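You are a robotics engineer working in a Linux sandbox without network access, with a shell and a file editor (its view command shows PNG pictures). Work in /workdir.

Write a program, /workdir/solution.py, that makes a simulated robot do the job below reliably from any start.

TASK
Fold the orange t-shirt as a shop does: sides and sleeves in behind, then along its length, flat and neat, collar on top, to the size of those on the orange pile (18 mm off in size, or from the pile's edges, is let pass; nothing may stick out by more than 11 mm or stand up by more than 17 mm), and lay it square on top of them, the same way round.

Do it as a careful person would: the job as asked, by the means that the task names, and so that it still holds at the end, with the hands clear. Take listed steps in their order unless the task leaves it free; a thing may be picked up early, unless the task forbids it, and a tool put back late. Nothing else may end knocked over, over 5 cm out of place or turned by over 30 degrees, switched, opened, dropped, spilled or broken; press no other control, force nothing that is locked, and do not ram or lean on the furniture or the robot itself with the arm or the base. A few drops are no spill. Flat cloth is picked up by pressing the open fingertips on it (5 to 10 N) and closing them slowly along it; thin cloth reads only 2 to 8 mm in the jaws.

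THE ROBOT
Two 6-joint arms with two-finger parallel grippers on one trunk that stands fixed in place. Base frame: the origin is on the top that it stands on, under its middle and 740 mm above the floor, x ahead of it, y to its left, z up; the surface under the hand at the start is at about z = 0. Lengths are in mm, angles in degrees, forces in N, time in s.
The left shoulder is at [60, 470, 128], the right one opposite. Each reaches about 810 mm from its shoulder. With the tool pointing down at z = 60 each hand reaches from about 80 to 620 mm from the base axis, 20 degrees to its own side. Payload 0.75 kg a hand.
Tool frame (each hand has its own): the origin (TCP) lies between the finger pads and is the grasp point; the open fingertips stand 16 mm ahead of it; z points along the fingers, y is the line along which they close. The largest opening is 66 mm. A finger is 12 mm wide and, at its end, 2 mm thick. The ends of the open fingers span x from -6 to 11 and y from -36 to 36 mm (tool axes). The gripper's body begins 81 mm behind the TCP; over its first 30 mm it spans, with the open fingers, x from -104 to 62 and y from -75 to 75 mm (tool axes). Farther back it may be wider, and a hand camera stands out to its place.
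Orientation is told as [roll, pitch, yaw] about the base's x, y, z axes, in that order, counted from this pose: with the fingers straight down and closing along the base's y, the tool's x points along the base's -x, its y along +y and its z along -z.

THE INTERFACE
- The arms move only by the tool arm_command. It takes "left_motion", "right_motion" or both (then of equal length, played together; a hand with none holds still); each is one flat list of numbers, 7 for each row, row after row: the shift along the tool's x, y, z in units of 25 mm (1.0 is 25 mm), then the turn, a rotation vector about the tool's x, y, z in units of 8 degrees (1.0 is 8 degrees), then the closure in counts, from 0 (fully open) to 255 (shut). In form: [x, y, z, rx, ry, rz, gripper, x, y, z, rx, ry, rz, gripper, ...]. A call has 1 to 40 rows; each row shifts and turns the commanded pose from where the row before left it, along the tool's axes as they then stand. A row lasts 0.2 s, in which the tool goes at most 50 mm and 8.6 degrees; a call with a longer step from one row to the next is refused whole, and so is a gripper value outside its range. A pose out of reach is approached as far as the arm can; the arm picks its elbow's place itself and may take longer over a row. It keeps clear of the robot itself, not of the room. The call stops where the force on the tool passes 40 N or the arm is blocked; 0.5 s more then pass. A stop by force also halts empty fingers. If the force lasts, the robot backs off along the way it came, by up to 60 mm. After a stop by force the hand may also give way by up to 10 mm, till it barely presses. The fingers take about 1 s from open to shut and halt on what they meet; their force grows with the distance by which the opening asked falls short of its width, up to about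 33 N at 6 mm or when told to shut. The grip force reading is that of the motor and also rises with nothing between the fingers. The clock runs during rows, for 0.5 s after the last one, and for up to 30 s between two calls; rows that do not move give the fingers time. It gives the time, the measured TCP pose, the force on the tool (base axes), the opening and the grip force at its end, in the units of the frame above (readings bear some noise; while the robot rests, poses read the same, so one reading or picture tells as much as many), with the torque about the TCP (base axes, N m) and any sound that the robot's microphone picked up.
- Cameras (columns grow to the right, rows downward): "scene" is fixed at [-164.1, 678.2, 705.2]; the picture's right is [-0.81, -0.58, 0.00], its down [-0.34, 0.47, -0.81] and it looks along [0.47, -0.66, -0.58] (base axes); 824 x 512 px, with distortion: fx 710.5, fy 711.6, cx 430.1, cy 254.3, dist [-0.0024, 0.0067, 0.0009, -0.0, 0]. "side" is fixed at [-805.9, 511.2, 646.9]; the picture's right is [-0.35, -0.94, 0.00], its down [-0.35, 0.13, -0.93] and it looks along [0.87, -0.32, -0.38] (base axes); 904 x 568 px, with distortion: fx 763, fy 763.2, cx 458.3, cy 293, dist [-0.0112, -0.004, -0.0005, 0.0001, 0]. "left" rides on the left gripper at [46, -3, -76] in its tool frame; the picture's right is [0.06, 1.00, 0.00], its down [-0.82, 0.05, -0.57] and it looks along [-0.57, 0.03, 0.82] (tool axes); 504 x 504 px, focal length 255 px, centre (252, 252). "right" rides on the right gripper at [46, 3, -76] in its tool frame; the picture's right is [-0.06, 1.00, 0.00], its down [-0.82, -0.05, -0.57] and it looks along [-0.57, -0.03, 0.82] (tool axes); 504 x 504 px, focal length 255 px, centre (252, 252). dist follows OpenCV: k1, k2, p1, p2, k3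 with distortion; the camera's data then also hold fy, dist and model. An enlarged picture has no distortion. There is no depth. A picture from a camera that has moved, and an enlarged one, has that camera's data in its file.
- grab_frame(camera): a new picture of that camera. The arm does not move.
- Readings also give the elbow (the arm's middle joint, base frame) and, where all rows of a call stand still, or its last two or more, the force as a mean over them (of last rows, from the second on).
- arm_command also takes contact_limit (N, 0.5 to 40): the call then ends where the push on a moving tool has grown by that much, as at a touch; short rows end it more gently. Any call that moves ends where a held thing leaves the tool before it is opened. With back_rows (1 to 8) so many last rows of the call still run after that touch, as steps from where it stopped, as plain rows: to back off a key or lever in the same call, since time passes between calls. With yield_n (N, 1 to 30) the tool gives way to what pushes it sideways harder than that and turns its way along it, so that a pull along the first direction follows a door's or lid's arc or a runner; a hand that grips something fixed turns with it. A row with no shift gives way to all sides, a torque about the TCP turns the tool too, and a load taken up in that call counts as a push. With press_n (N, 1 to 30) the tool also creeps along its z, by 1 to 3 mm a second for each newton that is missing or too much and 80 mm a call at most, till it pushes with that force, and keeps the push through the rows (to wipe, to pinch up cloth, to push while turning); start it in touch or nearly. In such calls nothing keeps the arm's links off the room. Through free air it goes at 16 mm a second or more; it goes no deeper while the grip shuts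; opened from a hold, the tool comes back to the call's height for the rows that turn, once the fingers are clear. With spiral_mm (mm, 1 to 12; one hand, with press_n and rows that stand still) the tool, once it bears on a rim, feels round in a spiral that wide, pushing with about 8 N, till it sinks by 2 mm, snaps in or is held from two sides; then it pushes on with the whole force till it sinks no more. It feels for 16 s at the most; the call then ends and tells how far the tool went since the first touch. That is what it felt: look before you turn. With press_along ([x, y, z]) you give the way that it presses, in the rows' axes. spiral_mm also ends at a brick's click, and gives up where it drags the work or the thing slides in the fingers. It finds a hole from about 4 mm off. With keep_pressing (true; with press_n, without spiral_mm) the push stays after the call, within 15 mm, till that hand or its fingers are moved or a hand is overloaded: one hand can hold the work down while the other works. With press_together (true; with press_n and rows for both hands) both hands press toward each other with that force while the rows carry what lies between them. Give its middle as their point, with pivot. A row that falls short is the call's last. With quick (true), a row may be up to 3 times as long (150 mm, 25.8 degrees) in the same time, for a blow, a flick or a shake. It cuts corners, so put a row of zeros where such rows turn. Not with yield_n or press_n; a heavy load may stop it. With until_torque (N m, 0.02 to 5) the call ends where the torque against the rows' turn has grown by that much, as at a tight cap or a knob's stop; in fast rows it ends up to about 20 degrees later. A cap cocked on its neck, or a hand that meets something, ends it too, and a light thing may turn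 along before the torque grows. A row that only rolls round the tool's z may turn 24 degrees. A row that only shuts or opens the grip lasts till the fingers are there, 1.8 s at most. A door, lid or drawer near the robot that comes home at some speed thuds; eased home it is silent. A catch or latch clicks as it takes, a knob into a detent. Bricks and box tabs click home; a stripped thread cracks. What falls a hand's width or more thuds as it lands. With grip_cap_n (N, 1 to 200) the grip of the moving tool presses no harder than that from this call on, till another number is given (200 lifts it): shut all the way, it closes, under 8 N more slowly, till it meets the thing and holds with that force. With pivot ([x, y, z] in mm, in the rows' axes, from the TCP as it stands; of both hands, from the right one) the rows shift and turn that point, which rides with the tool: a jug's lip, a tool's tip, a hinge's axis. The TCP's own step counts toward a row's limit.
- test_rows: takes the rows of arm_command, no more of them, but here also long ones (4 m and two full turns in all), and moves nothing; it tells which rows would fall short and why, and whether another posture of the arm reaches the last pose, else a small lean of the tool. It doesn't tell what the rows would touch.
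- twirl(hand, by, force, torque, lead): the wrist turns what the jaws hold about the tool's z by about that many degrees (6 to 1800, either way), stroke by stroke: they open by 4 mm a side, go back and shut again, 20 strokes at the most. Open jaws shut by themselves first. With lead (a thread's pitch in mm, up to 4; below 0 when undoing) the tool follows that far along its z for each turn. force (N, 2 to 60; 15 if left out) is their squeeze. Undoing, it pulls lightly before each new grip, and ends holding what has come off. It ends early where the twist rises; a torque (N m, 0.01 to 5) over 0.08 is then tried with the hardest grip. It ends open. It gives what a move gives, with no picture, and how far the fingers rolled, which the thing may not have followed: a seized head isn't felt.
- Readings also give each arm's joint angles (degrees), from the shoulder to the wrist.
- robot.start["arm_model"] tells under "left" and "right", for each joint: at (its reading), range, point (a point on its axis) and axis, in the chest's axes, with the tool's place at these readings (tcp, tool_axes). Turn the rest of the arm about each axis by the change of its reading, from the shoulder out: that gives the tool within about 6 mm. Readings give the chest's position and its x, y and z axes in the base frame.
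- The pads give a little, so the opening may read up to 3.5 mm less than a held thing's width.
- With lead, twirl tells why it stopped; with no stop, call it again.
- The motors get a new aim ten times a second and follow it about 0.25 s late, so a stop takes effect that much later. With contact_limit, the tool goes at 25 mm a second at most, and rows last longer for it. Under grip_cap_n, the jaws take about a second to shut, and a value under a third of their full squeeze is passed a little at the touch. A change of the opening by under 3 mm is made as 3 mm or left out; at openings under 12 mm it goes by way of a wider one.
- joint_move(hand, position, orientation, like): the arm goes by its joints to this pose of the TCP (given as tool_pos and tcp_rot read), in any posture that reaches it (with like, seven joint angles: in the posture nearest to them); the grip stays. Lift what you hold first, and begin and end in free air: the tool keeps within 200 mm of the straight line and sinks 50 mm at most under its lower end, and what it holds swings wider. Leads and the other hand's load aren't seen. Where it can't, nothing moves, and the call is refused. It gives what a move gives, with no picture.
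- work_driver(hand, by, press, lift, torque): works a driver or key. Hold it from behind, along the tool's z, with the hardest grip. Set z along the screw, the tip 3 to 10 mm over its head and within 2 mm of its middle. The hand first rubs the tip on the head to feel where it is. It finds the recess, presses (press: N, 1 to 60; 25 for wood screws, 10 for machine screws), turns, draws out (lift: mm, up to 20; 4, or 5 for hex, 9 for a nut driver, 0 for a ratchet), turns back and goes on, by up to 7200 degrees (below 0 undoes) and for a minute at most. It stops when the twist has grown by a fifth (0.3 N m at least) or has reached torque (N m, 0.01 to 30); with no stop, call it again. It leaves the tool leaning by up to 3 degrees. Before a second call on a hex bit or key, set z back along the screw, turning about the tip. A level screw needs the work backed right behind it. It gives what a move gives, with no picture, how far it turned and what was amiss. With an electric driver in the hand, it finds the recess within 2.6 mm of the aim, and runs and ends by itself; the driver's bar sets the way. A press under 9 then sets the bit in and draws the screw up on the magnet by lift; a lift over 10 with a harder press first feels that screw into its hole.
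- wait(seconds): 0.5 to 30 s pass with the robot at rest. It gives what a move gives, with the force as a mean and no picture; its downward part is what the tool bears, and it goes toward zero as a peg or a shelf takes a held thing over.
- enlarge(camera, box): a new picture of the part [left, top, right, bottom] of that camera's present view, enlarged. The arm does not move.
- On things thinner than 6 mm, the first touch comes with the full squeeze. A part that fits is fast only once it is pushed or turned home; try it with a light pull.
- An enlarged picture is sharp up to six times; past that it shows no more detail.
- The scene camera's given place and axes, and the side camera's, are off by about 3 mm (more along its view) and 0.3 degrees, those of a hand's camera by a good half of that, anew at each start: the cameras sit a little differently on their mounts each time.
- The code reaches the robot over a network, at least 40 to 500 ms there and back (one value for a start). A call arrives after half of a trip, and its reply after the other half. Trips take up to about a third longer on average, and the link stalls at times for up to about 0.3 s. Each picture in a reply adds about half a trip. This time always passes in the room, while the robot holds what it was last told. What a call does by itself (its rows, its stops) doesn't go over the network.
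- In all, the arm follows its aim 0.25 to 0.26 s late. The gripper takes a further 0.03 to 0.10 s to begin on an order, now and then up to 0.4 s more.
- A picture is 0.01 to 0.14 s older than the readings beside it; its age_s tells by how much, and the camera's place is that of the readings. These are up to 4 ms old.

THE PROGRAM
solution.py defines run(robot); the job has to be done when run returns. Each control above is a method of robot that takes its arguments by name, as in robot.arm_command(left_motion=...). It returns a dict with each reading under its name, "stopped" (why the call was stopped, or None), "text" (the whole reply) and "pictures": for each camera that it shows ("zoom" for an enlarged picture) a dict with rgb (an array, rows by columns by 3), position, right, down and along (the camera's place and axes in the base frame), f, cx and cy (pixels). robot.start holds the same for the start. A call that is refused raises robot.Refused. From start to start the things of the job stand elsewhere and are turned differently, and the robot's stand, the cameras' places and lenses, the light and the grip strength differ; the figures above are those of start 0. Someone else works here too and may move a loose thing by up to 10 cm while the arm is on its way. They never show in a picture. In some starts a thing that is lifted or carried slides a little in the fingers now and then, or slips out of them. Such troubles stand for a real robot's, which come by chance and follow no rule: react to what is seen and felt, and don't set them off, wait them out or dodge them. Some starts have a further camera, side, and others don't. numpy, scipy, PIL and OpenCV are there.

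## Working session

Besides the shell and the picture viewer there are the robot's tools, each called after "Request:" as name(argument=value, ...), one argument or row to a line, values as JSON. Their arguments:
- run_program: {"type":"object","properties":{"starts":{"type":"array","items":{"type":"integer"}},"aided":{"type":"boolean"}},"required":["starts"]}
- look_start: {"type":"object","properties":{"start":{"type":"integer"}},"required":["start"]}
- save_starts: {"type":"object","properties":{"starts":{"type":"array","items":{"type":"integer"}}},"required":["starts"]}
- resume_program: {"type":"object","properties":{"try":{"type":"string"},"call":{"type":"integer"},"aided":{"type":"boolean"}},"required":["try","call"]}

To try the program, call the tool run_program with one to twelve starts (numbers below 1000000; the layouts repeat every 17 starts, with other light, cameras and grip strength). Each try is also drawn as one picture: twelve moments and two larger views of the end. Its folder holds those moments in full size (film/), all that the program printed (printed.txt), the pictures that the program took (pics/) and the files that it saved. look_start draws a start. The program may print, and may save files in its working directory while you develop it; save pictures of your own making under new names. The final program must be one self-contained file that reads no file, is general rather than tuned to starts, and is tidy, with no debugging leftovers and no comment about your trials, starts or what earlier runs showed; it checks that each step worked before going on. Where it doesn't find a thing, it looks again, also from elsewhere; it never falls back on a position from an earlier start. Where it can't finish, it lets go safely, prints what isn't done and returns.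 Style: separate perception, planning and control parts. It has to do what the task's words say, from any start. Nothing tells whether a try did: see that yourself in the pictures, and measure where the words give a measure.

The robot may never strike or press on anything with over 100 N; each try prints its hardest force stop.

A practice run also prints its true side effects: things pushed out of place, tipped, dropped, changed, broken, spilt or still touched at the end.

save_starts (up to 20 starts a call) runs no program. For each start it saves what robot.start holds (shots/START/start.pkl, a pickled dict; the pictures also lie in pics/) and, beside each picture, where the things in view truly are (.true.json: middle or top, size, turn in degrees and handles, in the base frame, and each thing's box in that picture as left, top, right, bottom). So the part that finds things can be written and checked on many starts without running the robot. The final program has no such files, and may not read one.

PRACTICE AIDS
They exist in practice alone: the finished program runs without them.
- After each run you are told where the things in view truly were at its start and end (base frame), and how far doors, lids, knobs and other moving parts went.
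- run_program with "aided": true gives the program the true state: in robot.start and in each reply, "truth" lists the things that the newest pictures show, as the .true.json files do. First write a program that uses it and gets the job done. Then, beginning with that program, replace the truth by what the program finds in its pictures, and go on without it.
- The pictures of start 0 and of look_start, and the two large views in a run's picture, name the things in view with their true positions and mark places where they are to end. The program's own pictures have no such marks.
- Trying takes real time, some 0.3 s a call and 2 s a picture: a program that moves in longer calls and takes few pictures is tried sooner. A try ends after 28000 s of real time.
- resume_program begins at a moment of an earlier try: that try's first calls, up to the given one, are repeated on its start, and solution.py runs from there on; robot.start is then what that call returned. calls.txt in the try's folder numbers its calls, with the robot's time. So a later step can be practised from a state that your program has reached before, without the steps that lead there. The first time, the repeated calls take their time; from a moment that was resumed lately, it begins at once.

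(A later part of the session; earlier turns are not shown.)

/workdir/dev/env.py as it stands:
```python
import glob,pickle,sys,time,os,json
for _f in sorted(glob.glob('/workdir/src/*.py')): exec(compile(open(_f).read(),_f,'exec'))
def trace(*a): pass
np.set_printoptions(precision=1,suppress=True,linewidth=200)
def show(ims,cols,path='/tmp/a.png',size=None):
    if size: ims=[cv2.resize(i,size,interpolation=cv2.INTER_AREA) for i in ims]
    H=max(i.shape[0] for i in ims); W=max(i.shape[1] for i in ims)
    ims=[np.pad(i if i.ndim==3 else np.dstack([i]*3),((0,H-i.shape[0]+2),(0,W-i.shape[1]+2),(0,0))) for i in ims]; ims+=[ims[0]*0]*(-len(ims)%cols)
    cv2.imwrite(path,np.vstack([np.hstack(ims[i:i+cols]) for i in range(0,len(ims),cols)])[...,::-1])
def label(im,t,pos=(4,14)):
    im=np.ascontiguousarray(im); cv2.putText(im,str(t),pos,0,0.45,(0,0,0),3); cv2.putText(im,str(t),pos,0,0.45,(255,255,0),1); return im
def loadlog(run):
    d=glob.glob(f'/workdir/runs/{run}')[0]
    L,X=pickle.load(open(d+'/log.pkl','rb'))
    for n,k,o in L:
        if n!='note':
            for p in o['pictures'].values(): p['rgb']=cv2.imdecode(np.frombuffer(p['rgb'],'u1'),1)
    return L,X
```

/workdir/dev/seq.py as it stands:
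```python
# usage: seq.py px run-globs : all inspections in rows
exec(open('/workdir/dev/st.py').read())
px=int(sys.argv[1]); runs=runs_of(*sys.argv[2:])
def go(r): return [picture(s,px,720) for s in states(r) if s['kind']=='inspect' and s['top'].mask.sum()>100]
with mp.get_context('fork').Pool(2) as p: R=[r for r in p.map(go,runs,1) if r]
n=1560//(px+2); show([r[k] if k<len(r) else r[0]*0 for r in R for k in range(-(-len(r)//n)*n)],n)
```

```bash
cd /workdir; for d in runs/026_start*; do echo -n "${d##*t}: "; grep -E "^# (span|shake|seen|lay (hem|sleeve)|first |second|trouble|failed|stack|packet)" $d/trace.txt | grep -v "first options" | awk '{ if($2=="span") printf "%d ",$3; else if($2=="shake") printf "S%d ",$3; else if($2=="seen") {s="[";for(i=3;i<=NF;i++) if($i!="None") s=s substr($i,1,3) ","; printf "%s] ",s} else if($2=="lay") printf "%s ",toupper($3); else printf "%s ",$2 }'; echo; done
```

```text
102: [] 412 508 S508 [col,] SLEEVE [hem,338,] SLEEVE [hem,338,] HEM [col,hem,328,] SLEEVE [hem,342,] 416 447 S447 [hem,286,] 465 426 S479 [col,] SLEEVE [hem,333,] SLEEVE [hem,335,] HEM [col,hem,331,] SLEEVE [hem,346,] 483 513 S513 [col,] SLEEVE [hem,330,] SLEEVE failed 
103: [] 350 439 S459 [hem,342,] HEM [col,hem,328,up,fla,] first second stack packet 
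104: [] 364 493 S493 [col,up,] SLEEVE [hem,325,up,] HEM trouble [col,hem,349,up,] SLEEVE [hem,338,up,] HEM [col,hem,323,up,fla,] first second stack packet 
105: [] 416 469 S469 [col,] SLEEVE [hem,343,] SLEEVE [col,hem,336,] HEM [col,hem,341,] SLEEVE [hem,342,] 455 497 S497 [hem,329,] SLEEVE [col,] SLEEVE [hem,325,] SLEEVE [col,hem,343,] HEM [col,hem,348,] 508 S508 [col,up,] SLEEVE [hem,343,up,] HEM [col,hem,329,up,fla,] first second stack packet 
107: [] 409 512 S512 [col,up,] SLEEVE [hem,325,up,] HEM [col,hem,350,up,fla,] first second stack packet 
109: [] 387 464 S464 [hem,229,] 423 458 S458 [col,up,] SLEEVE [hem,333,up,] HEM [col,hem,330,up,fla,] first second stack packet packet failed 
110: [] 402 509 S509 [hem,341,] HEM [hem,337,] SLEEVE [hem,329,] SLEEVE [hem,341,] SLEEVE [hem,327,] 501 497 S497 [col,up,] SLEEVE [hem,334,up,] HEM [col,hem,316,up,fla,] first second 439 408 S487 [col,] 440 434 S451 [hem,230,] 467 457 S457 failed 
111: [] 402 503 S503 [col,] SLEEVE [hem,324,] SLEEVE [hem,331,] HEM [col,hem,324,] SLEEVE [hem,333,] 439 460 S460 [col,] SLEEVE [hem,333,] SLEEVE [hem,331,] HEM trouble [] 518 S518 [col,] SLEEVE [hem,328,] SLEEVE [hem,322,] HEM [col,hem,331,] SLEEVE [hem,340,] 408 403 S447 [] 439 470 S470 failed 
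113: [] 416 514 S514 [col,up,] SLEEVE [col,up,] SLEEVE [hem,342,up,] HEM [col,hem,341,up,fla,] first second 452 444 S444 [col,] 504 413 S471 [col,] SLEEVE [hem,342,up,] HEM [col,hem,327,up,fla,] first second 472 443 S443 failed 
115: [] 430 521 S521 [col,] SLEEVE [hem,338,] SLEEVE [hem,338,] HEM trouble [col,hem,347,] SLEEVE [hem,342,] HEM [col,hem,328,up,fla,] first second stack packet 
116: [] 466 462 S462 [col,] 369 447 S447 [col,] 428 452 S452 [hem,219,] 451 484 S484 [col,up,] SLEEVE [hem,330,up,] HEM [col,hem,322,up,fla,] first second stack packet 
118: [] 468 469 S469 [hem,233,] 452 441 S441 [col,up,] SLEEVE [hem,338,up,] HEM trouble [] 485 414 S476 [col,up,] SLEEVE [hem,336,up,] HEM trouble [] 430 469 S469 [hem,253,] 459 465 S465 failed 
```

```bash
cd /workdir; python3 dev/seq.py 165 '026_start10[23459]' '026_start11[0138]'; cat dev/st.py dev/e9.py
```

```text
# cached inspections of unaided e9 logs
exec(open('/workdir/dev/env.py').read()); import multiprocessing as mp
def inspections(run):
    L,X=loadlog(run); c=Calibration(L[0][2])
    if 'cal' in X: c.values=X['cal']
    views=[]; out=[]; n=0; t=0
    for name,k,o in L[1:]:
        if name!='note':
            n+=1; t=o.get('time_s',t)
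            if name in('grab_frame','enlarge'): views.append(View(k['camera'],list(o['pictures'].values())[0],c))
        elif o.startswith(('inspect','looked')):
            w=re.sub(r'[\[\],]',' ',o).split(); m=int(w[2]); pile=Box(np.array([float(w[3]),float(w[4])]),heading(float(w[5])),*PILE_SIZE)
            out.append(dict(run=run,call=n,t=t,kind=w[0],tag=w[1],views=views[-m:],pile=pile))
    return out
def states(run):
    f=f'/tmp/st_{run}.pkl'
    if not os.path.exists(f):
        out=[]
        for i in inspections(run):
            if i['kind']=='inspect':
                i['top']=TopView(i['views'],z={'first':6.,'strip':9.}.get(i['tag'],3.),pile=i['pile']); i['top'].detail=None; i['views']=None
            out.append(i)
        pickle.dump(out,open(f,'wb'))
    return pickle.load(open(f,'rb'))
def runs_of(*pats): return [r.split('/')[-1] for p in pats for r in sorted(glob.glob('/workdir/runs/'+p),key=lambda r:int(r.split('start')[1]))]
def picture(s,px=255,span=680,marks=(),centre=None):
    top=s['top']; P=top.grid.points()[top.mask]; c=(P.min(0)+P.max(0))/2 if centre is None else np.array(centre,float); g=Grid(c-span/2,c+span/2,span/(px-1))
    im=cv2.remap(cv2.GaussianBlur(top.rgb,(0,0),0.5),top.grid.to_pixels(g.points()).astype('f4'),None,1)[:px,:px]; im=np.clip(im*(215/np.percentile(top.rgb[top.mask][:,0],70)),0,255).astype('u1')
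    pt=lambda p:tuple(g.to_pixels(np.array(p,float)[:2]).round().astype(int).tolist())
    for m,col in marks:
        if np.ndim(m)==1: cv2.circle(im,pt(m),4,col,1)
        else: cv2.polylines(im,[np.array([pt(p) for p in m],np.int32)],True,col,1)
    return label(im,f"{s['run'].split('start')[1]} c{s['call']} t{s['t']:.0f} {s['tag']}")

# ---- development recorder ----
import pickle as _pickle, time as _time, traceback as _tb
class Recorder:
    def __init__(s,robot):
        s._r=robot; s.start=robot.start; s.Refused=robot.Refused; s.log=[('start',{},s._slim(robot.start))]; s.truth=robot.start.get('truth'); s.f=open('trace.txt','w'); s.t=0; s.t0=_time.time(); s.extra={}
    def _slim(s,o):
        o=dict(o); o['pictures']={c:{**p,'rgb':cv2.imencode('.png',p['rgb'])[1].tobytes()} for c,p in o.get('pictures',{}).items()}; return o
    def note(s,*a):
        t=' '.join(str(np.round(x,1).tolist()) if isinstance(x,(np.ndarray,float)) else str(x) for x in a); s.f.write(f'# {t}\n'); s.f.flush(); s.log.append(('note',{},t))
    def __getattr__(s,name):
        def call(**k):
            t=_time.time(); o=getattr(s._r,name)(**k); dt=_time.time()-t
            s.log.append((name,k,s._slim(o))); s.truth=o.get('truth') or s.truth
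            n=sum(1 for e in s.log if e[0] not in('note','start'))
            if 'left_tool_pos' in o:
                hs=[h for h in HANDS if h+'_motion' in k] or HANDS
                odd=[l for l in o['text'].split('\n') if not l.startswith(('time_s','left_','right_','chest','left joints','right joints'))]
                s.f.write(f"{n} {name} rows={len(k.get(hs[0]+'_motion',[]))//7} t={o['time_s']} real={dt:.0f} { {a:b for a,b in k.items() if 'motion' not in a} } "+' '.join(f"{h[0]}:{o[h+'_tool_pos']} F{o[h+'_wrist_force']} g{o[h+'_finger_gap']}" for h in hs)+(f" STOP {o['stopped']}" if o['stopped'] else '')+(' '+str(odd) if odd else '')+'\n')
            else: s.f.write(f"{n} {name} {k} real={dt:.0f}\n")
            s.f.flush(); return o
        return call
    def shirt(s):
        return [t for t in s.truth if t['name']=='orange t-shirt'][0]
    def close(s):
        _pickle.dump((s.log,s.extra),open('log.pkl','wb')); print('real',round(_time.time()-s.t0))
def DEV_zoom(job,tag,centre,half):
    rig=job.rig
    for name,pic in rig.robot.start['pictures'].items():
        if name in HANDS: continue
        v=View(name,pic,rig.calibration); px=v.project(np.vstack([at_height(centre+heading(np.arange(0,360,30.))*half,z) for z in(0.,70.)])); H,W=v.rgb.shape[:2]
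        lo,hi=np.maximum(px.min(0),0),np.minimum(px.max(0),[W,H])
        if (hi-lo>40).all():
            try: rig.zoom(name,[*lo,*hi])
            except Exception as e: trace('zoom refused',e)
def DEV_inspected(job,n,z):
    trace('inspect',getattr(job,'tag','trouble'),n,job.pile.centre,bearing(job.pile.ahead)); job.tag='trouble'; truth()
def DEV_packet(job,views,tag):
    trace('looked',tag,len(views or []),job.pile.centre,bearing(job.pile.ahead)); truth()
_run=run
def run(robot):
    global trace, truth
    rec=Recorder(robot); trace=rec.note
    def truth():
        for t in rec.truth or []:
            if t['name']=='orange t-shirt': rec.note('truth',np.array(t['own_corners']+[t['neck']]),100*t['lies_open'],t['top_z'])
            elif t['name'].startswith('folded'): rec.note('ptruth',np.array(t['centre']),t['yaw']+90)
    try: DEV_main(rec)
    except Exception: print(_tb.format_exc()[-900:])
    finally: rec.close()
def DEV_main(rec): _run(rec)
```

View /tmp/a.png

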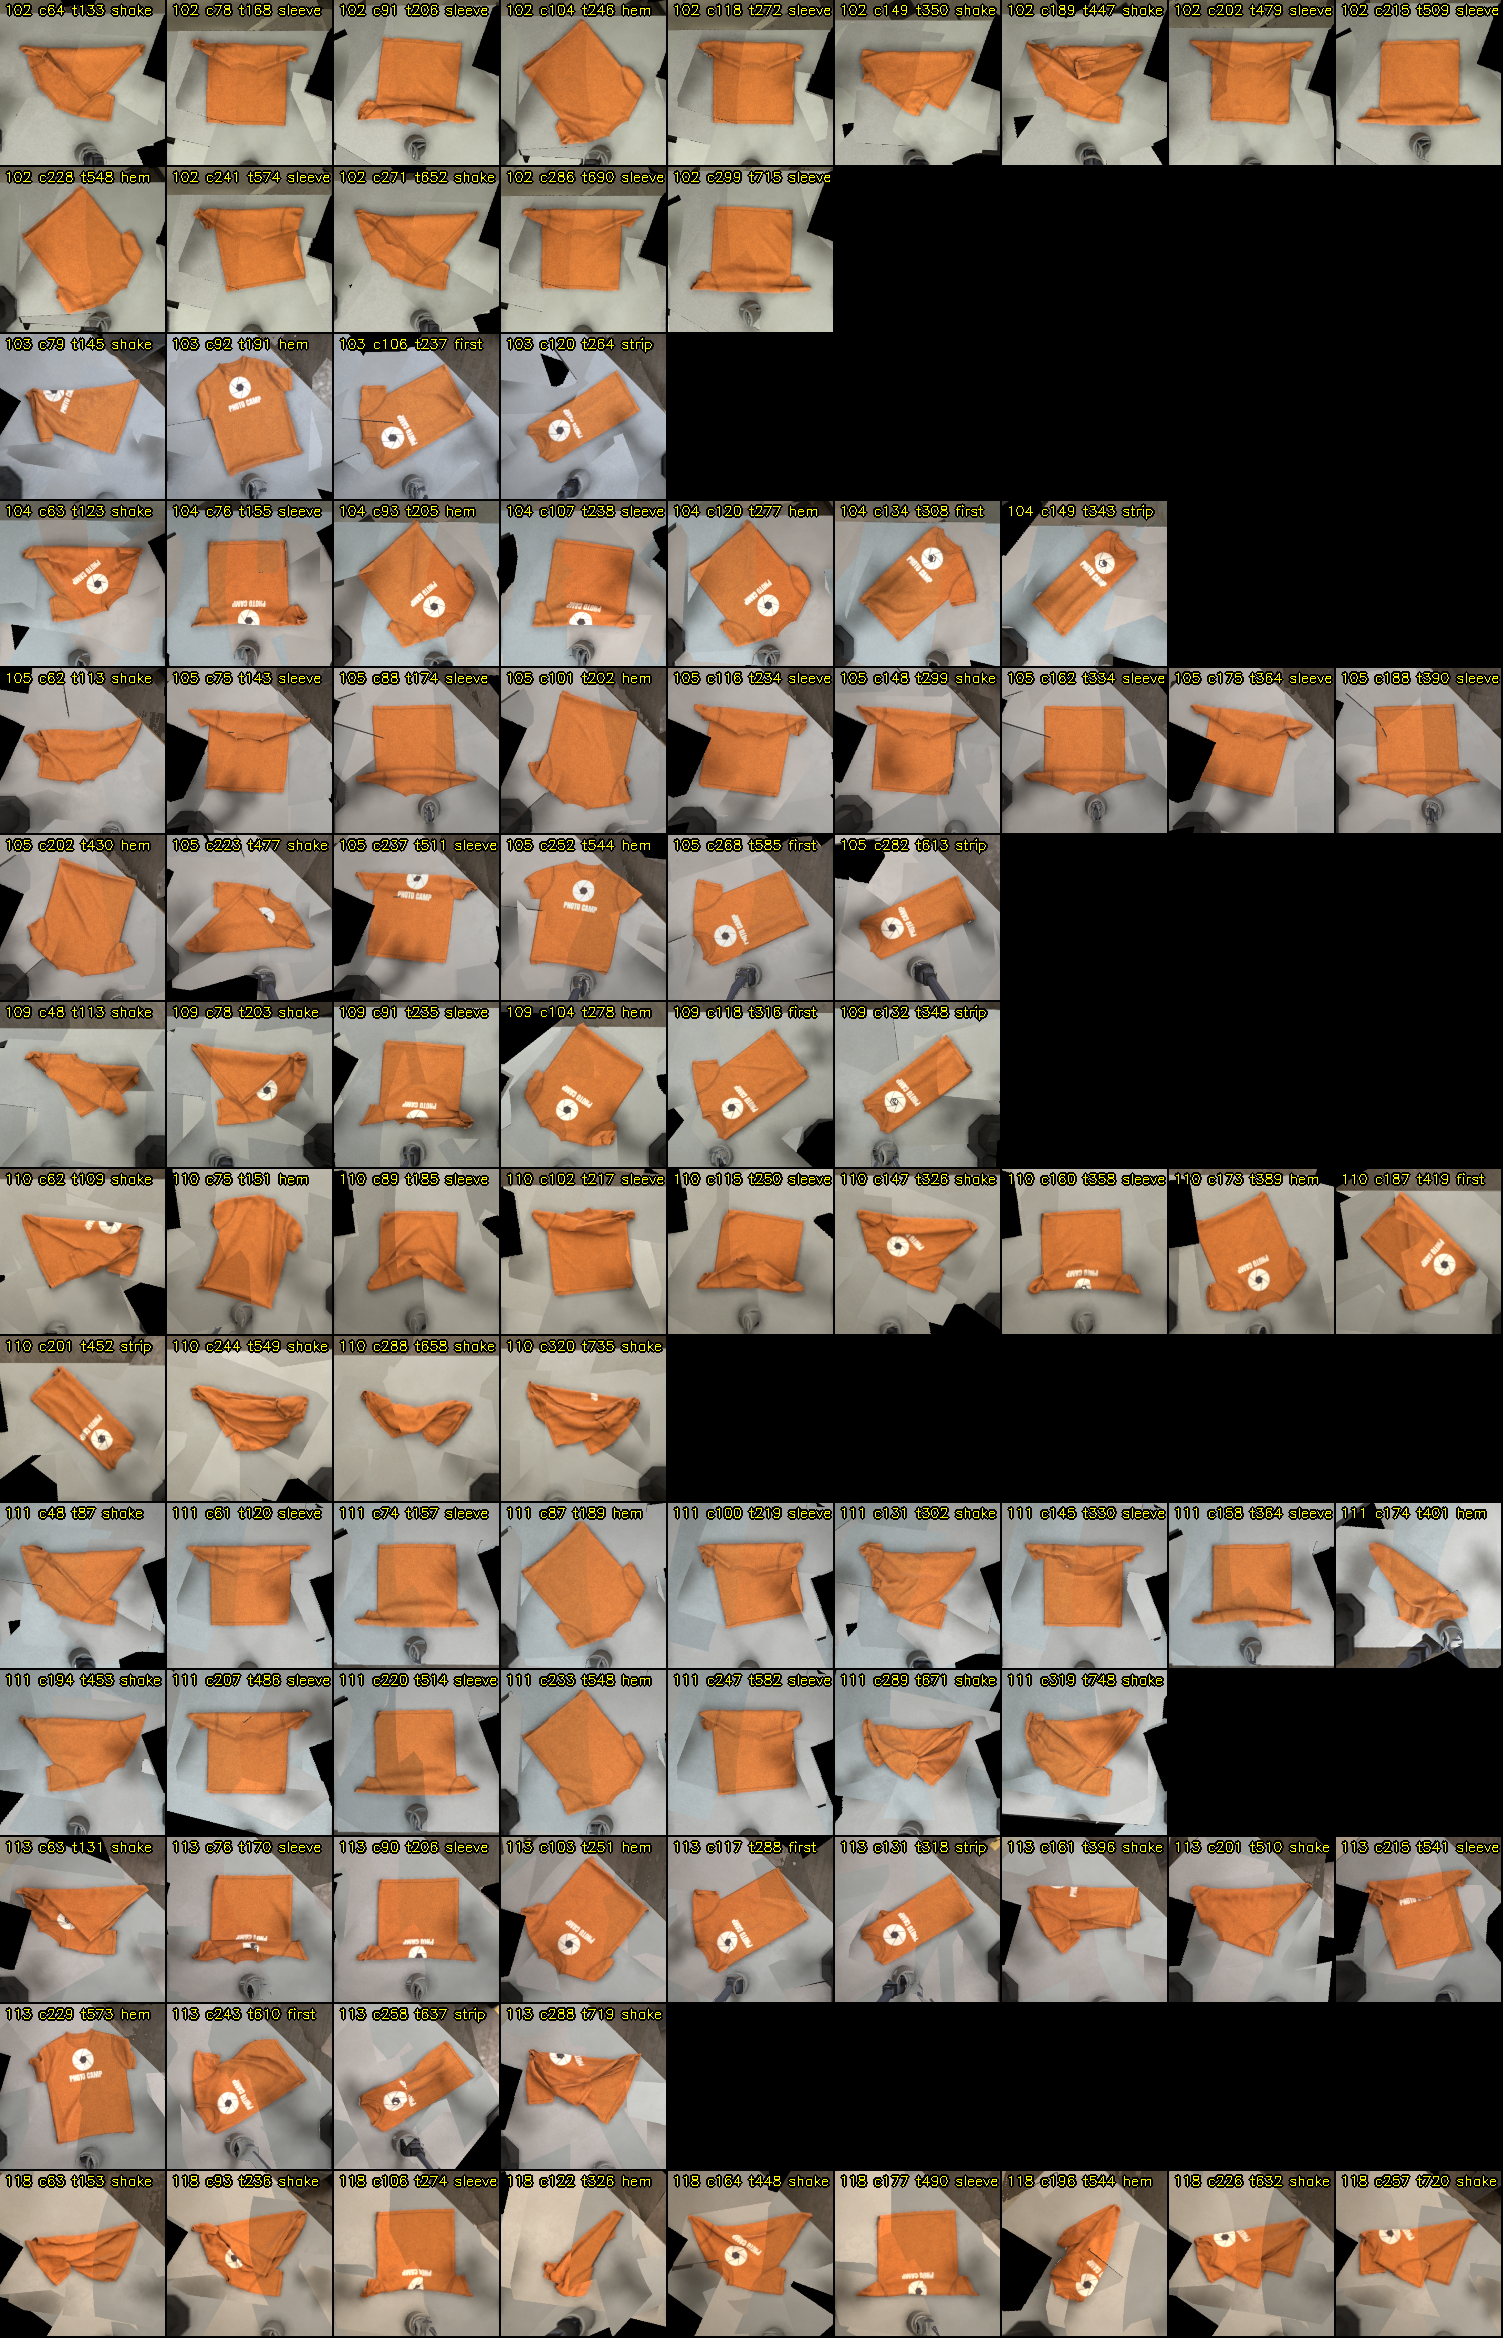

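```bash
cd /workdir; for s in 104 115; do grep -B7 -A3 -m1 "STOP.*forc" runs/026_start$s/trace.txt | cut -c1-330; echo; done; grep -h -A3 "^# placed" runs/026_start102/trace.txt | grep -A3 "placed" | sed -n 11,15p | cut -c1-250; grep -h -E "^# (regular|strip|half)" runs/026_start1{03,04,05,07,09,10,13,15,16}/trace.txt
```

```text
78 arm_command rows=3 t=173.3 real=2 {} l:[462.1, 161.0, 46.4] F[1.6, -1.6, 2.7] g32.7 r:[471.0, -149.4, 34.2] F[1.3, 1.2, 2.3] g32.7
79 arm_command rows=4 t=174.8 real=7 {} l:[461.6, 159.9, 17.8] F[4.1, -2.8, 14.6] g32.9 r:[468.3, -141.7, 17.1] F[3.6, 0.8, 13.6] g32.9
80 arm_command rows=5 t=182.3 real=82 {} l:[461.2, 157.9, 17.9] F[0.9, -1.0, 11.7] g7.0 r:[465.2, -137.0, 17.0] F[0.3, 0.2, 13.9] g7.8
# pinched right [-1.0, -0.8, -2.0] 7.8 [0.0, 0.0] 10.4 left [-1.8, 2.9, -0.6] 7.0 [0.0, 0.0] 11.4
81 arm_command rows=33 t=189.5 real=90 {} l:[376.4, 327.3, 22.5] F[-5.5, 1.6, 2.0] g2.2 r:[566.6, 58.0, 17.0] F[-10.3, -8.2, 8.7] g3.2
# placed right [575.9, 62.1, 6.1] [-3.8, 8.2, 0.9] [27.3, 34.8] 5.5 left [377.8, 317.9, 6.4] [3.2, 1.5, 0.6] [-7.5, -7.5] -1.2
82 arm_command rows=4 t=191.2 real=16 {} l:[378.5, 327.3, 22.5] F[-1.1, 0.6, 0.4] g20.0 r:[571.6, 60.1, 22.2] F[6.1, 6.8, 11.4] g19.4
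83 arm_command rows=6 t=192.7 real=13 {} l:[401.0, 342.2, 31.8] F[3.5, 0.0, 0.7] g20.0 r:[592.4, 72.5, 24.3] F[12.2, 13.5, 1.3] g20.2 STOP stopped in row 5 (right hand): the force on the tool passed its limit at 40 N (the readings are from after the stop); the commanded pose is now the measured one ['stops so far: 1, the hardest
# trouble the arms were stopped on their way
84 arm_command rows=4 t=194.4 real=19 {} l:[399.5, 342.2, 30.0] F[-1.0, -0.7, -1.0] g36.2 ['stops so far: 1, the hardest at 40 N']
85 arm_command rows=4 t=195.9 real=22 {} l:[397.2, 343.7, 92.4] F[-1.1, -0.9, -5.5] g36.2 ['stops so far: 1, the hardest at 40 N']

91 arm_command rows=3 t=224.3 real=4 {} l:[440.6, 136.0, 48.0] F[1.9, -0.8, 3.7] g32.7 r:[443.7, -175.4, 35.7] F[0.9, 1.4, 3.5] g32.9
92 arm_command rows=4 t=225.8 real=13 {} l:[439.9, 137.4, 19.4] F[3.7, -2.6, 15.4] g32.7 r:[443.3, -170.9, 17.5] F[3.6, 1.5, 16.1] g32.9
93 arm_command rows=5 t=232.9 real=189 {} l:[440.5, 136.5, 19.3] F[1.3, -2.8, 13.1] g7.3 r:[444.0, -169.5, 17.3] F[3.5, 1.4, 11.8] g3.5
# pinched right [-5.2, 2.1, -2.0] 3.5 [0.0, 0.0] 12.9 left [-1.5, 1.7, -0.1] 7.3 [0.0, 0.0] 12.2
94 arm_command rows=32 t=240.2 real=163 {} l:[381.5, 321.6, 26.8] F[-7.5, 1.4, 2.5] g2.7 r:[567.4, 62.6, 21.4] F[-9.6, -7.9, 10.0] g3.0
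# placed right [575.5, 65.9, 8.0] [-2.6, 3.4, -1.0] [27.3, 34.8] 6.8 left [376.9, 321.3, 8.2] [3.3, -0.9, -1.2] [-7.5, -7.5] -0.7
95 arm_command rows=4 t=242.2 real=42 {} l:[383.1, 321.1, 26.2] F[-4.9, 1.3, -0.1] g20.0 r:[569.3, 63.7, 23.9] F[-9.0, -10.0, 8.2] g18.9
96 arm_command rows=6 t=243.8 real=22 {} l:[407.1, 336.6, 36.1] F[3.8, -1.0, 2.1] g20.0 r:[588.3, 77.7, 28.2] F[10.1, 11.6, 0.5] g19.7 STOP stopped in row 5 (right hand): the force on the tool passed its limit at 40 N (the readings are from after the stop); the commanded pose is now the measured one ['stops so far: 1, the hardes
# trouble the arms were stopped on their way
97 arm_command rows=4 t=245.3 real=18 {} r:[588.6, 77.7, 30.9] F[5.9, 7.5, 1.0] g35.4 ['stops so far: 1, the hardest at 40 N']
98 arm_command rows=5 t=247.2 real=16 {} r:[589.5, 73.3, 77.3] F[11.7, 8.8, -5.8] g35.6 ['stops so far: 1, the hardest at 40 N']

# placed right [568.3, 72.6, 7.8] [4.6, -3.2, -0.8] [27.3, 34.8] 1.3 left [376.8, 320.2, 10.9] [3.4, 0.2, -3.9] [-7.5, -7.5] -2.4
97 arm_command rows=4 t=238.1 real=120 {} l:[374.0, 326.1, 22.3] F[-3.6, 1.1, 0.5] g20.4 r:[560.3, 59.2, 17.4] F[0.6, 1.0, 4.8] g19.6
98 arm_command rows=6 t=240.5 real=33 {} l:[399.4, 346.8, 82.7] F[0.8, -0.6, -4.9] g20.4 r:[585.8, 76.5, 53.2] F[8.7, 8.9, -5.5] g20.0
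99 arm_command rows=10 t=243.3 real=4 {'quick': True} l:[374.7, 410.4, 498.8] F[-1.1, 1.6, -7.2] g66.0 r:[284.7, -201.8, 413.1] F[4.9, 5.6, 7.0] g66.0
--
# half 96.2 0.2 -239.0 220.0
# regular 477.5 197.0 1.2 [5.0, -3.1]
# strip [198.9, 188.0] [-3.0, -5.1]
# regular 474.5 192.8 2.8 [3.9, -9.0]
# half 98.2 -0.7 -239.0 220.0
# regular 477.0 197.0 3.4 [1.2, 2.0]
# strip [200.5, 190.9] [-1.3, -2.2]
# regular 484.0 195.2 2.0 [-2.0, -2.4]
# half 100.7 1.1 -240.0 224.0
# regular 482.0 197.0 1.8 [0.5, -1.4]
# strip [205.2, 190.7] [3.3, -2.5]
# regular 478.5 197.1 1.9 [5.0, -10.5]
# half 104.3 -1.1 -237.0 221.0
# regular 479.0 197.0 7.3 [5.5, -1.5]
# strip [197.5, 185.3] [-4.4, -7.8]
# regular 473.5 190.7 8.5 [8.2, -5.2]
# half 103.4 -0.9 -237.0 221.0
# regular 480.5 197.0 2.4 [4.9, 0.9]
# strip [201.3, 186.1] [-0.5, -7.1]
# regular 481.0 192.8 2.9 [-0.3, -3.9]
# half 103.6 0.5 -234.0 226.0
# regular 479.0 197.0 4.7 [4.4, -4.3]
# strip [201.1, 181.1] [-0.7, -12.0]
# regular 472.0 190.0 5.5 [9.2, -17.2]
# half 99.3 -0.2 -241.0 221.0
# regular 486.5 197.0 2.9 [-0.1, 3.5]
# strip [197.1, 189.7] [-4.7, -3.4]
# regular 485.5 193.0 23.8 [-1.6, -0.4]
# half 102.7 1.5 -224.0 220.0
# regular 475.0 197.0 3.7 [-8.7, -0.2]
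# strip [201.4, 167.6] [-0.5, -25.6]
# regular 474.5 182.6 20.1 [-7.1, -9.6]
# half 94.6 -0.7 -229.0 224.0
# regular 475.0 197.0 1.4 [7.4, 10.1]
# strip [195.9, 191.1] [-5.9, -2.0]
# regular 480.5 193.3 2.0 [1.9, 5.5]
# half 99.3 1.3 -234.0 220.0
# regular 477.5 197.0 10.0 [1.4, 1.6]
# strip [192.8, 189.5] [-9.1, -3.6]
# regular 478.5 190.9 6.1 [4.1, -1.3]
```

```bash
cd /workdir; for d in runs/026_start*; do awk -v s=${d##*t} '/^# lay hem/{f=1; L=$0} f&&/^# pinched/{P=$0} f&&/^# (placed|trouble)/{print s, substr(L,10,95); print "   ",substr(P,10,150); print "   ",substr($0,3,170); f=0}' $d/trace.txt; done | sed 's/, /,/g'
```

```text
102  right [[436.5,-183.2,0.0],[457.9,124.6,0.0]] [306.0,64.0] -142.5 False 0.0 0.0
     right [-1.4,-2.8,-0.1] 2.8 [0.0,0.0] 11.0 left [-1.8,2.3,-2.9] 2.0 [0.0,0.0] 12.4
    placed right [568.3,72.6,7.8] [4.6,-3.2,-0.8] [27.3,34.8] 1.3 left [376.8,320.2,10.9] [3.4,0.2,-3.9] [-7.5,-7.5] -2.4
102  right [[440.8,-153.7,0.0],[433.2,151.4,0.0]] [306.0,64.0] -142.5 False 0.0 0.0
     right [-0.2,-2.2,-0.3] 7.6 [0.0,0.0] 12.2 left [-0.4,1.5,-3.1] 2.8 [0.0,0.0] 13.6
    placed right [569.2,73.3,7.0] [2.9,-2.9,0.0] [27.3,34.8] -0.5 left [377.9,316.9,11.8] [3.1,2.5,-4.8] [-7.5,-7.5] -0.9
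103  left [[232.2,-16.5,0.0],[512.3,-120.8,0.0]] [322.0,16.0] 15.0 False 0.0 0.0
     left [-1.9,0.1,-2.2] 8.0 [-10.6,3.7] 12.5 right [-2.3,-2.2,0.0] 7.0 [3.4,-1.7] 10.3
    placed left [76.7,109.3,10.7] [-3.0,2.7,-3.7] [-27.3,-7.5] 0.5 right [160.4,-194.3,8.6] [-5.4,3.0,-1.6] [-4.8,7.5] 2.8
104  right [[464.1,-142.3,0.0],[460.0,153.2,0.0]] [306.0,64.0] -142.5 True 0.0 0.0
     right [-1.0,-0.8,-2.0] 7.8 [0.0,0.0] 10.4 left [-1.8,2.9,-0.6] 7.0 [0.0,0.0] 11.4
    placed right [575.9,62.1,6.1] [-3.8,8.2,0.9] [27.3,34.8] 5.5 left [377.8,317.9,6.4] [3.2,1.5,0.6] [-7.5,-7.5] -1.2
104  right [[425.0,-203.7,0.0],[473.0,100.8,0.0]] [306.0,64.0] -142.5 True 0.0 0.0
     right [-2.1,-1.8,-2.4] 2.7 [0.0,0.0] 10.7 left [-1.6,2.1,-0.1] 4.3 [0.0,0.0] 11.0
    placed right [565.4,72.0,11.4] [7.5,-2.6,-4.4] [27.3,34.8] -0.5 left [370.8,319.0,7.2] [9.5,1.4,-0.2] [-7.5,-7.5] -1.0
105  right [[428.9,-77.4,0.0],[421.3,228.5,0.0]] [338.0,128.0] 165.0 False 0.0 0.0
     right [-0.5,-0.6,-0.2] 2.3 [0.0,0.0] 11.9 left [-1.4,-1.5,0.6] 3.6 [-0.1,3.7] 7.8
    placed right [503.5,-80.6,4.3] [1.6,1.3,2.7] [-0.0,7.5] -3.5 left [582.0,234.4,-1.0] [4.3,-10.4,8.0] [0.0,0.0] 1.8
105  right [[436.2,-75.8,0.0],[423.9,237.3,0.0]] [338.0,128.0] 165.0 False 0.0 0.0
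     right [-1.0,-0.9,-0.3] 6.5 [0.0,0.0] 11.0 left [-2.0,-1.3,0.8] 2.1 [-0.1,3.7] 8.8
    placed right [502.9,-84.8,5.4] [1.2,2.0,1.6] [-0.0,7.5] -3.2 left [584.0,236.6,-0.3] [3.3,-9.0,7.3] [0.0,0.0] 2.3
105  left [[269.1,406.1,0.0],[240.4,94.3,0.0]] [306.0,32.0] -7.5 True 0.0 0.0
     left [0.4,-0.7,-0.7] 7.8 [-0.1,3.7] 11.9 right [-1.1,-0.2,-1.8] 3.2 [-0.4,11.2] 9.4
    placed left [114.8,223.0,11.0] [-1.0,-3.8,-4.0] [-12.3,-7.5] 0.4 right [78.5,-98.7,7.1] [-6.6,-0.4,-0.1] [-27.3,15.0] 2.0
107  right [[466.2,-172.6,0.0],[460.0,123.3,0.0]] [290.0,96.0] -157.5 True 0.0 0.0
     right [-1.0,-1.1,0.9] 8.4 [0.0,0.0] 9.9 left [-1.2,1.1,-0.9] 3.2 [0.0,0.0] 10.8
    placed right [544.7,31.7,5.9] [4.0,1.5,1.1] [19.8,20.2] -2.7 left [425.4,332.9,2.8] [3.1,-9.5,4.2] [-7.5,-7.5] 3.7
109  right [[440.6,-198.4,0.0],[462.5,104.6,0.0]] [322.0,-80.0] 150.0 True 0.0 0.0
     right [-2.7,-0.9,-1.4] 7.1 [0.0,0.0] 11.8 left [2.1,3.9,-2.1] 4.8 [0.0,0.0] 8.5
    placed right [424.8,-319.5,7.5] [4.9,-4.0,-0.5] [-7.5,7.5] -1.6 left [585.0,-57.5,10.6] [1.7,6.0,-3.6] [27.3,-34.8] 2.8
110  left [[501.9,125.9,0.0],[216.4,8.4,0.0]] [306.0,-32.0] -15.0 False 0.0 0.0
     left [-2.7,0.4,-1.3] 3.1 [0.0,0.0] 11.4 right [-0.8,1.6,-1.7] 7.2 [-14.0,-5.5] 12.3
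    placed left [149.8,179.8,5.3] [-10.5,-3.1,1.7] [-4.8,-15.0] 4.1 right [64.1,-131.1,9.4] [-6.8,1.8,-2.4] [-27.3,14.6] 0.7
110  right [[464.2,-145.5,0.0],[450.4,158.9,0.0]] [306.0,32.0] -157.5 True 0.0 0.0
     right [-1.4,0.3,1.0] 2.6 [0.0,0.0] 10.9 left [-1.4,3.2,-2.0] 7.0 [0.0,0.0] 12.3
    placed right [563.1,-30.9,8.5] [1.7,0.1,-1.5] [12.7,19.8] -2.8 left [439.2,255.8,5.5] [5.3,3.5,1.5] [-7.5,-0.0] -2.1
111  right [[429.0,-155.1,0.0],[426.1,146.1,0.0]] [306.0,64.0] -142.5 False 0.0 0.0
     right [-2.7,-3.2,-4.3] 7.8 [0.0,0.0] 15.4 left [-1.5,2.9,-3.9] 2.8 [0.0,0.0] 15.9
    placed right [569.0,74.6,11.6] [3.1,-4.3,-4.6] [27.3,34.8] 1.8 left [376.6,316.4,9.2] [4.4,3.1,-2.2] [-7.5,-7.5] -1.7
111  right [[437.1,-152.3,0.0],[426.7,149.0,0.0]] [306.0,64.0] -142.5 False 0.0 0.0
     right [-3.9,-1.5,-4.7] 6.8 [0.0,0.0] 15.5 left [-2.0,2.8,-4.0] 3.1 [0.0,0.0] 15.5
    trouble the right hand holds no cloth
111  right [[435.3,-135.4,0.0],[428.7,157.4,0.0]] [306.0,64.0] -142.5 False 0.0 0.0
     right [-4.6,-2.7,-4.5] 7.4 [0.0,0.0] 14.3 left [-1.8,2.5,-3.9] 6.8 [0.0,0.0] 14.3
    placed right [567.0,75.7,12.4] [5.2,-5.4,-5.4] [27.3,34.8] 0.7 left [376.8,316.3,10.3] [4.2,3.1,-3.3] [-7.5,-7.5] -0.5
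113  right [[445.5,-163.4,0.0],[437.3,148.7,0.0]] [386.0,96.0] 142.5 True 0.0 0.0
     right [-1.4,-2.0,-2.5] 2.1 [0.0,0.0] 14.9 left [-3.6,-3.4,-5.3] 7.0 [0.0,0.0] 14.1
    placed right [458.7,-160.8,11.3] [0.4,-1.1,-4.3] [-7.5,7.5] -1.3 left [658.0,101.9,8.6] [-4.0,-9.7,-1.6] [27.3,-12.7] 6.8
113  left [[144.6,225.7,0.0],[222.1,-76.9,0.0]] [338.0,16.0] 7.5 True 0.0 0.0
     left [-2.1,1.6,-5.0] 2.1 [1.3,-11.2] 14.7 right [1.2,-3.2,-3.7] 3.6 [-1.9,7.3] 11.2
    placed left [109.0,146.2,12.1] [-5.1,0.6,-5.1] [-19.8,-7.5] 0.2 right [149.0,-168.4,12.4] [-3.3,-2.5,-5.4] [-5.2,7.5] 0.2
115  right [[435.3,-169.5,0.0],[437.9,139.0,0.0]] [306.0,64.0] -142.5 False 0.0 0.0
     right [-5.2,2.1,-2.0] 3.5 [0.0,0.0] 12.9 left [-1.5,1.7,-0.1] 7.3 [0.0,0.0] 12.2
    placed right [575.5,65.9,8.0] [-2.6,3.4,-1.0] [27.3,34.8] 6.8 left [376.9,321.3,8.2] [3.3,-0.9,-1.2] [-7.5,-7.5] -0.7
115  left [[253.3,167.1,0.0],[226.7,-144.2,0.0]] [306.0,-32.0] -15.0 False 0.0 0.0
     left [0.8,1.8,-1.4] 5.4 [0.0,0.0] 11.0 right [1.5,-2.5,-1.9] 5.4 [0.0,0.0] 12.8
    placed left [141.7,176.1,7.9] [-2.0,2.3,-0.9] [-5.2,-15.0] 1.6 right [58.4,-127.0,14.2] [-1.5,-4.1,-7.2] [-27.3,14.6] 1.5
116  left [[64.0,134.3,0.0],[247.0,-104.1,0.0]] [290.0,32.0] 0.0 True 0.0 0.0
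     left [2.2,0.5,-4.7] 2.9 [-34.6,14.3] 10.4 right [-0.5,-2.6,-2.0] 2.9 [2.3,-3.0] 12.9
    placed left [77.2,187.9,9.6] [-2.2,1.1,-2.6] [-19.8,-12.7] 0.9 right [78.6,-122.6,13.2] [-3.6,-2.4,-6.2] [-27.3,7.5] 0.6
118  right [[476.1,-149.9,0.0],[465.8,158.0,0.0]] [386.0,96.0] 142.5 True 0.0 0.0
     right [-2.0,0.4,0.1] 8.1 [0.0,0.0] 9.6 left [-3.1,-3.7,-1.8] 8.1 [0.0,0.0] 8.3
    trouble the left hand holds no cloth
118  right [[465.0,-148.1,0.0],[445.1,158.1,0.0]] [386.0,96.0] 142.5 True 0.0 0.0
     right [-1.3,-2.0,0.2] 7.7 [0.0,0.0] 10.5 left [-2.0,2.3,-1.9] 8.5 [0.0,0.0] 13.2
    trouble the right hand holds no cloth
```

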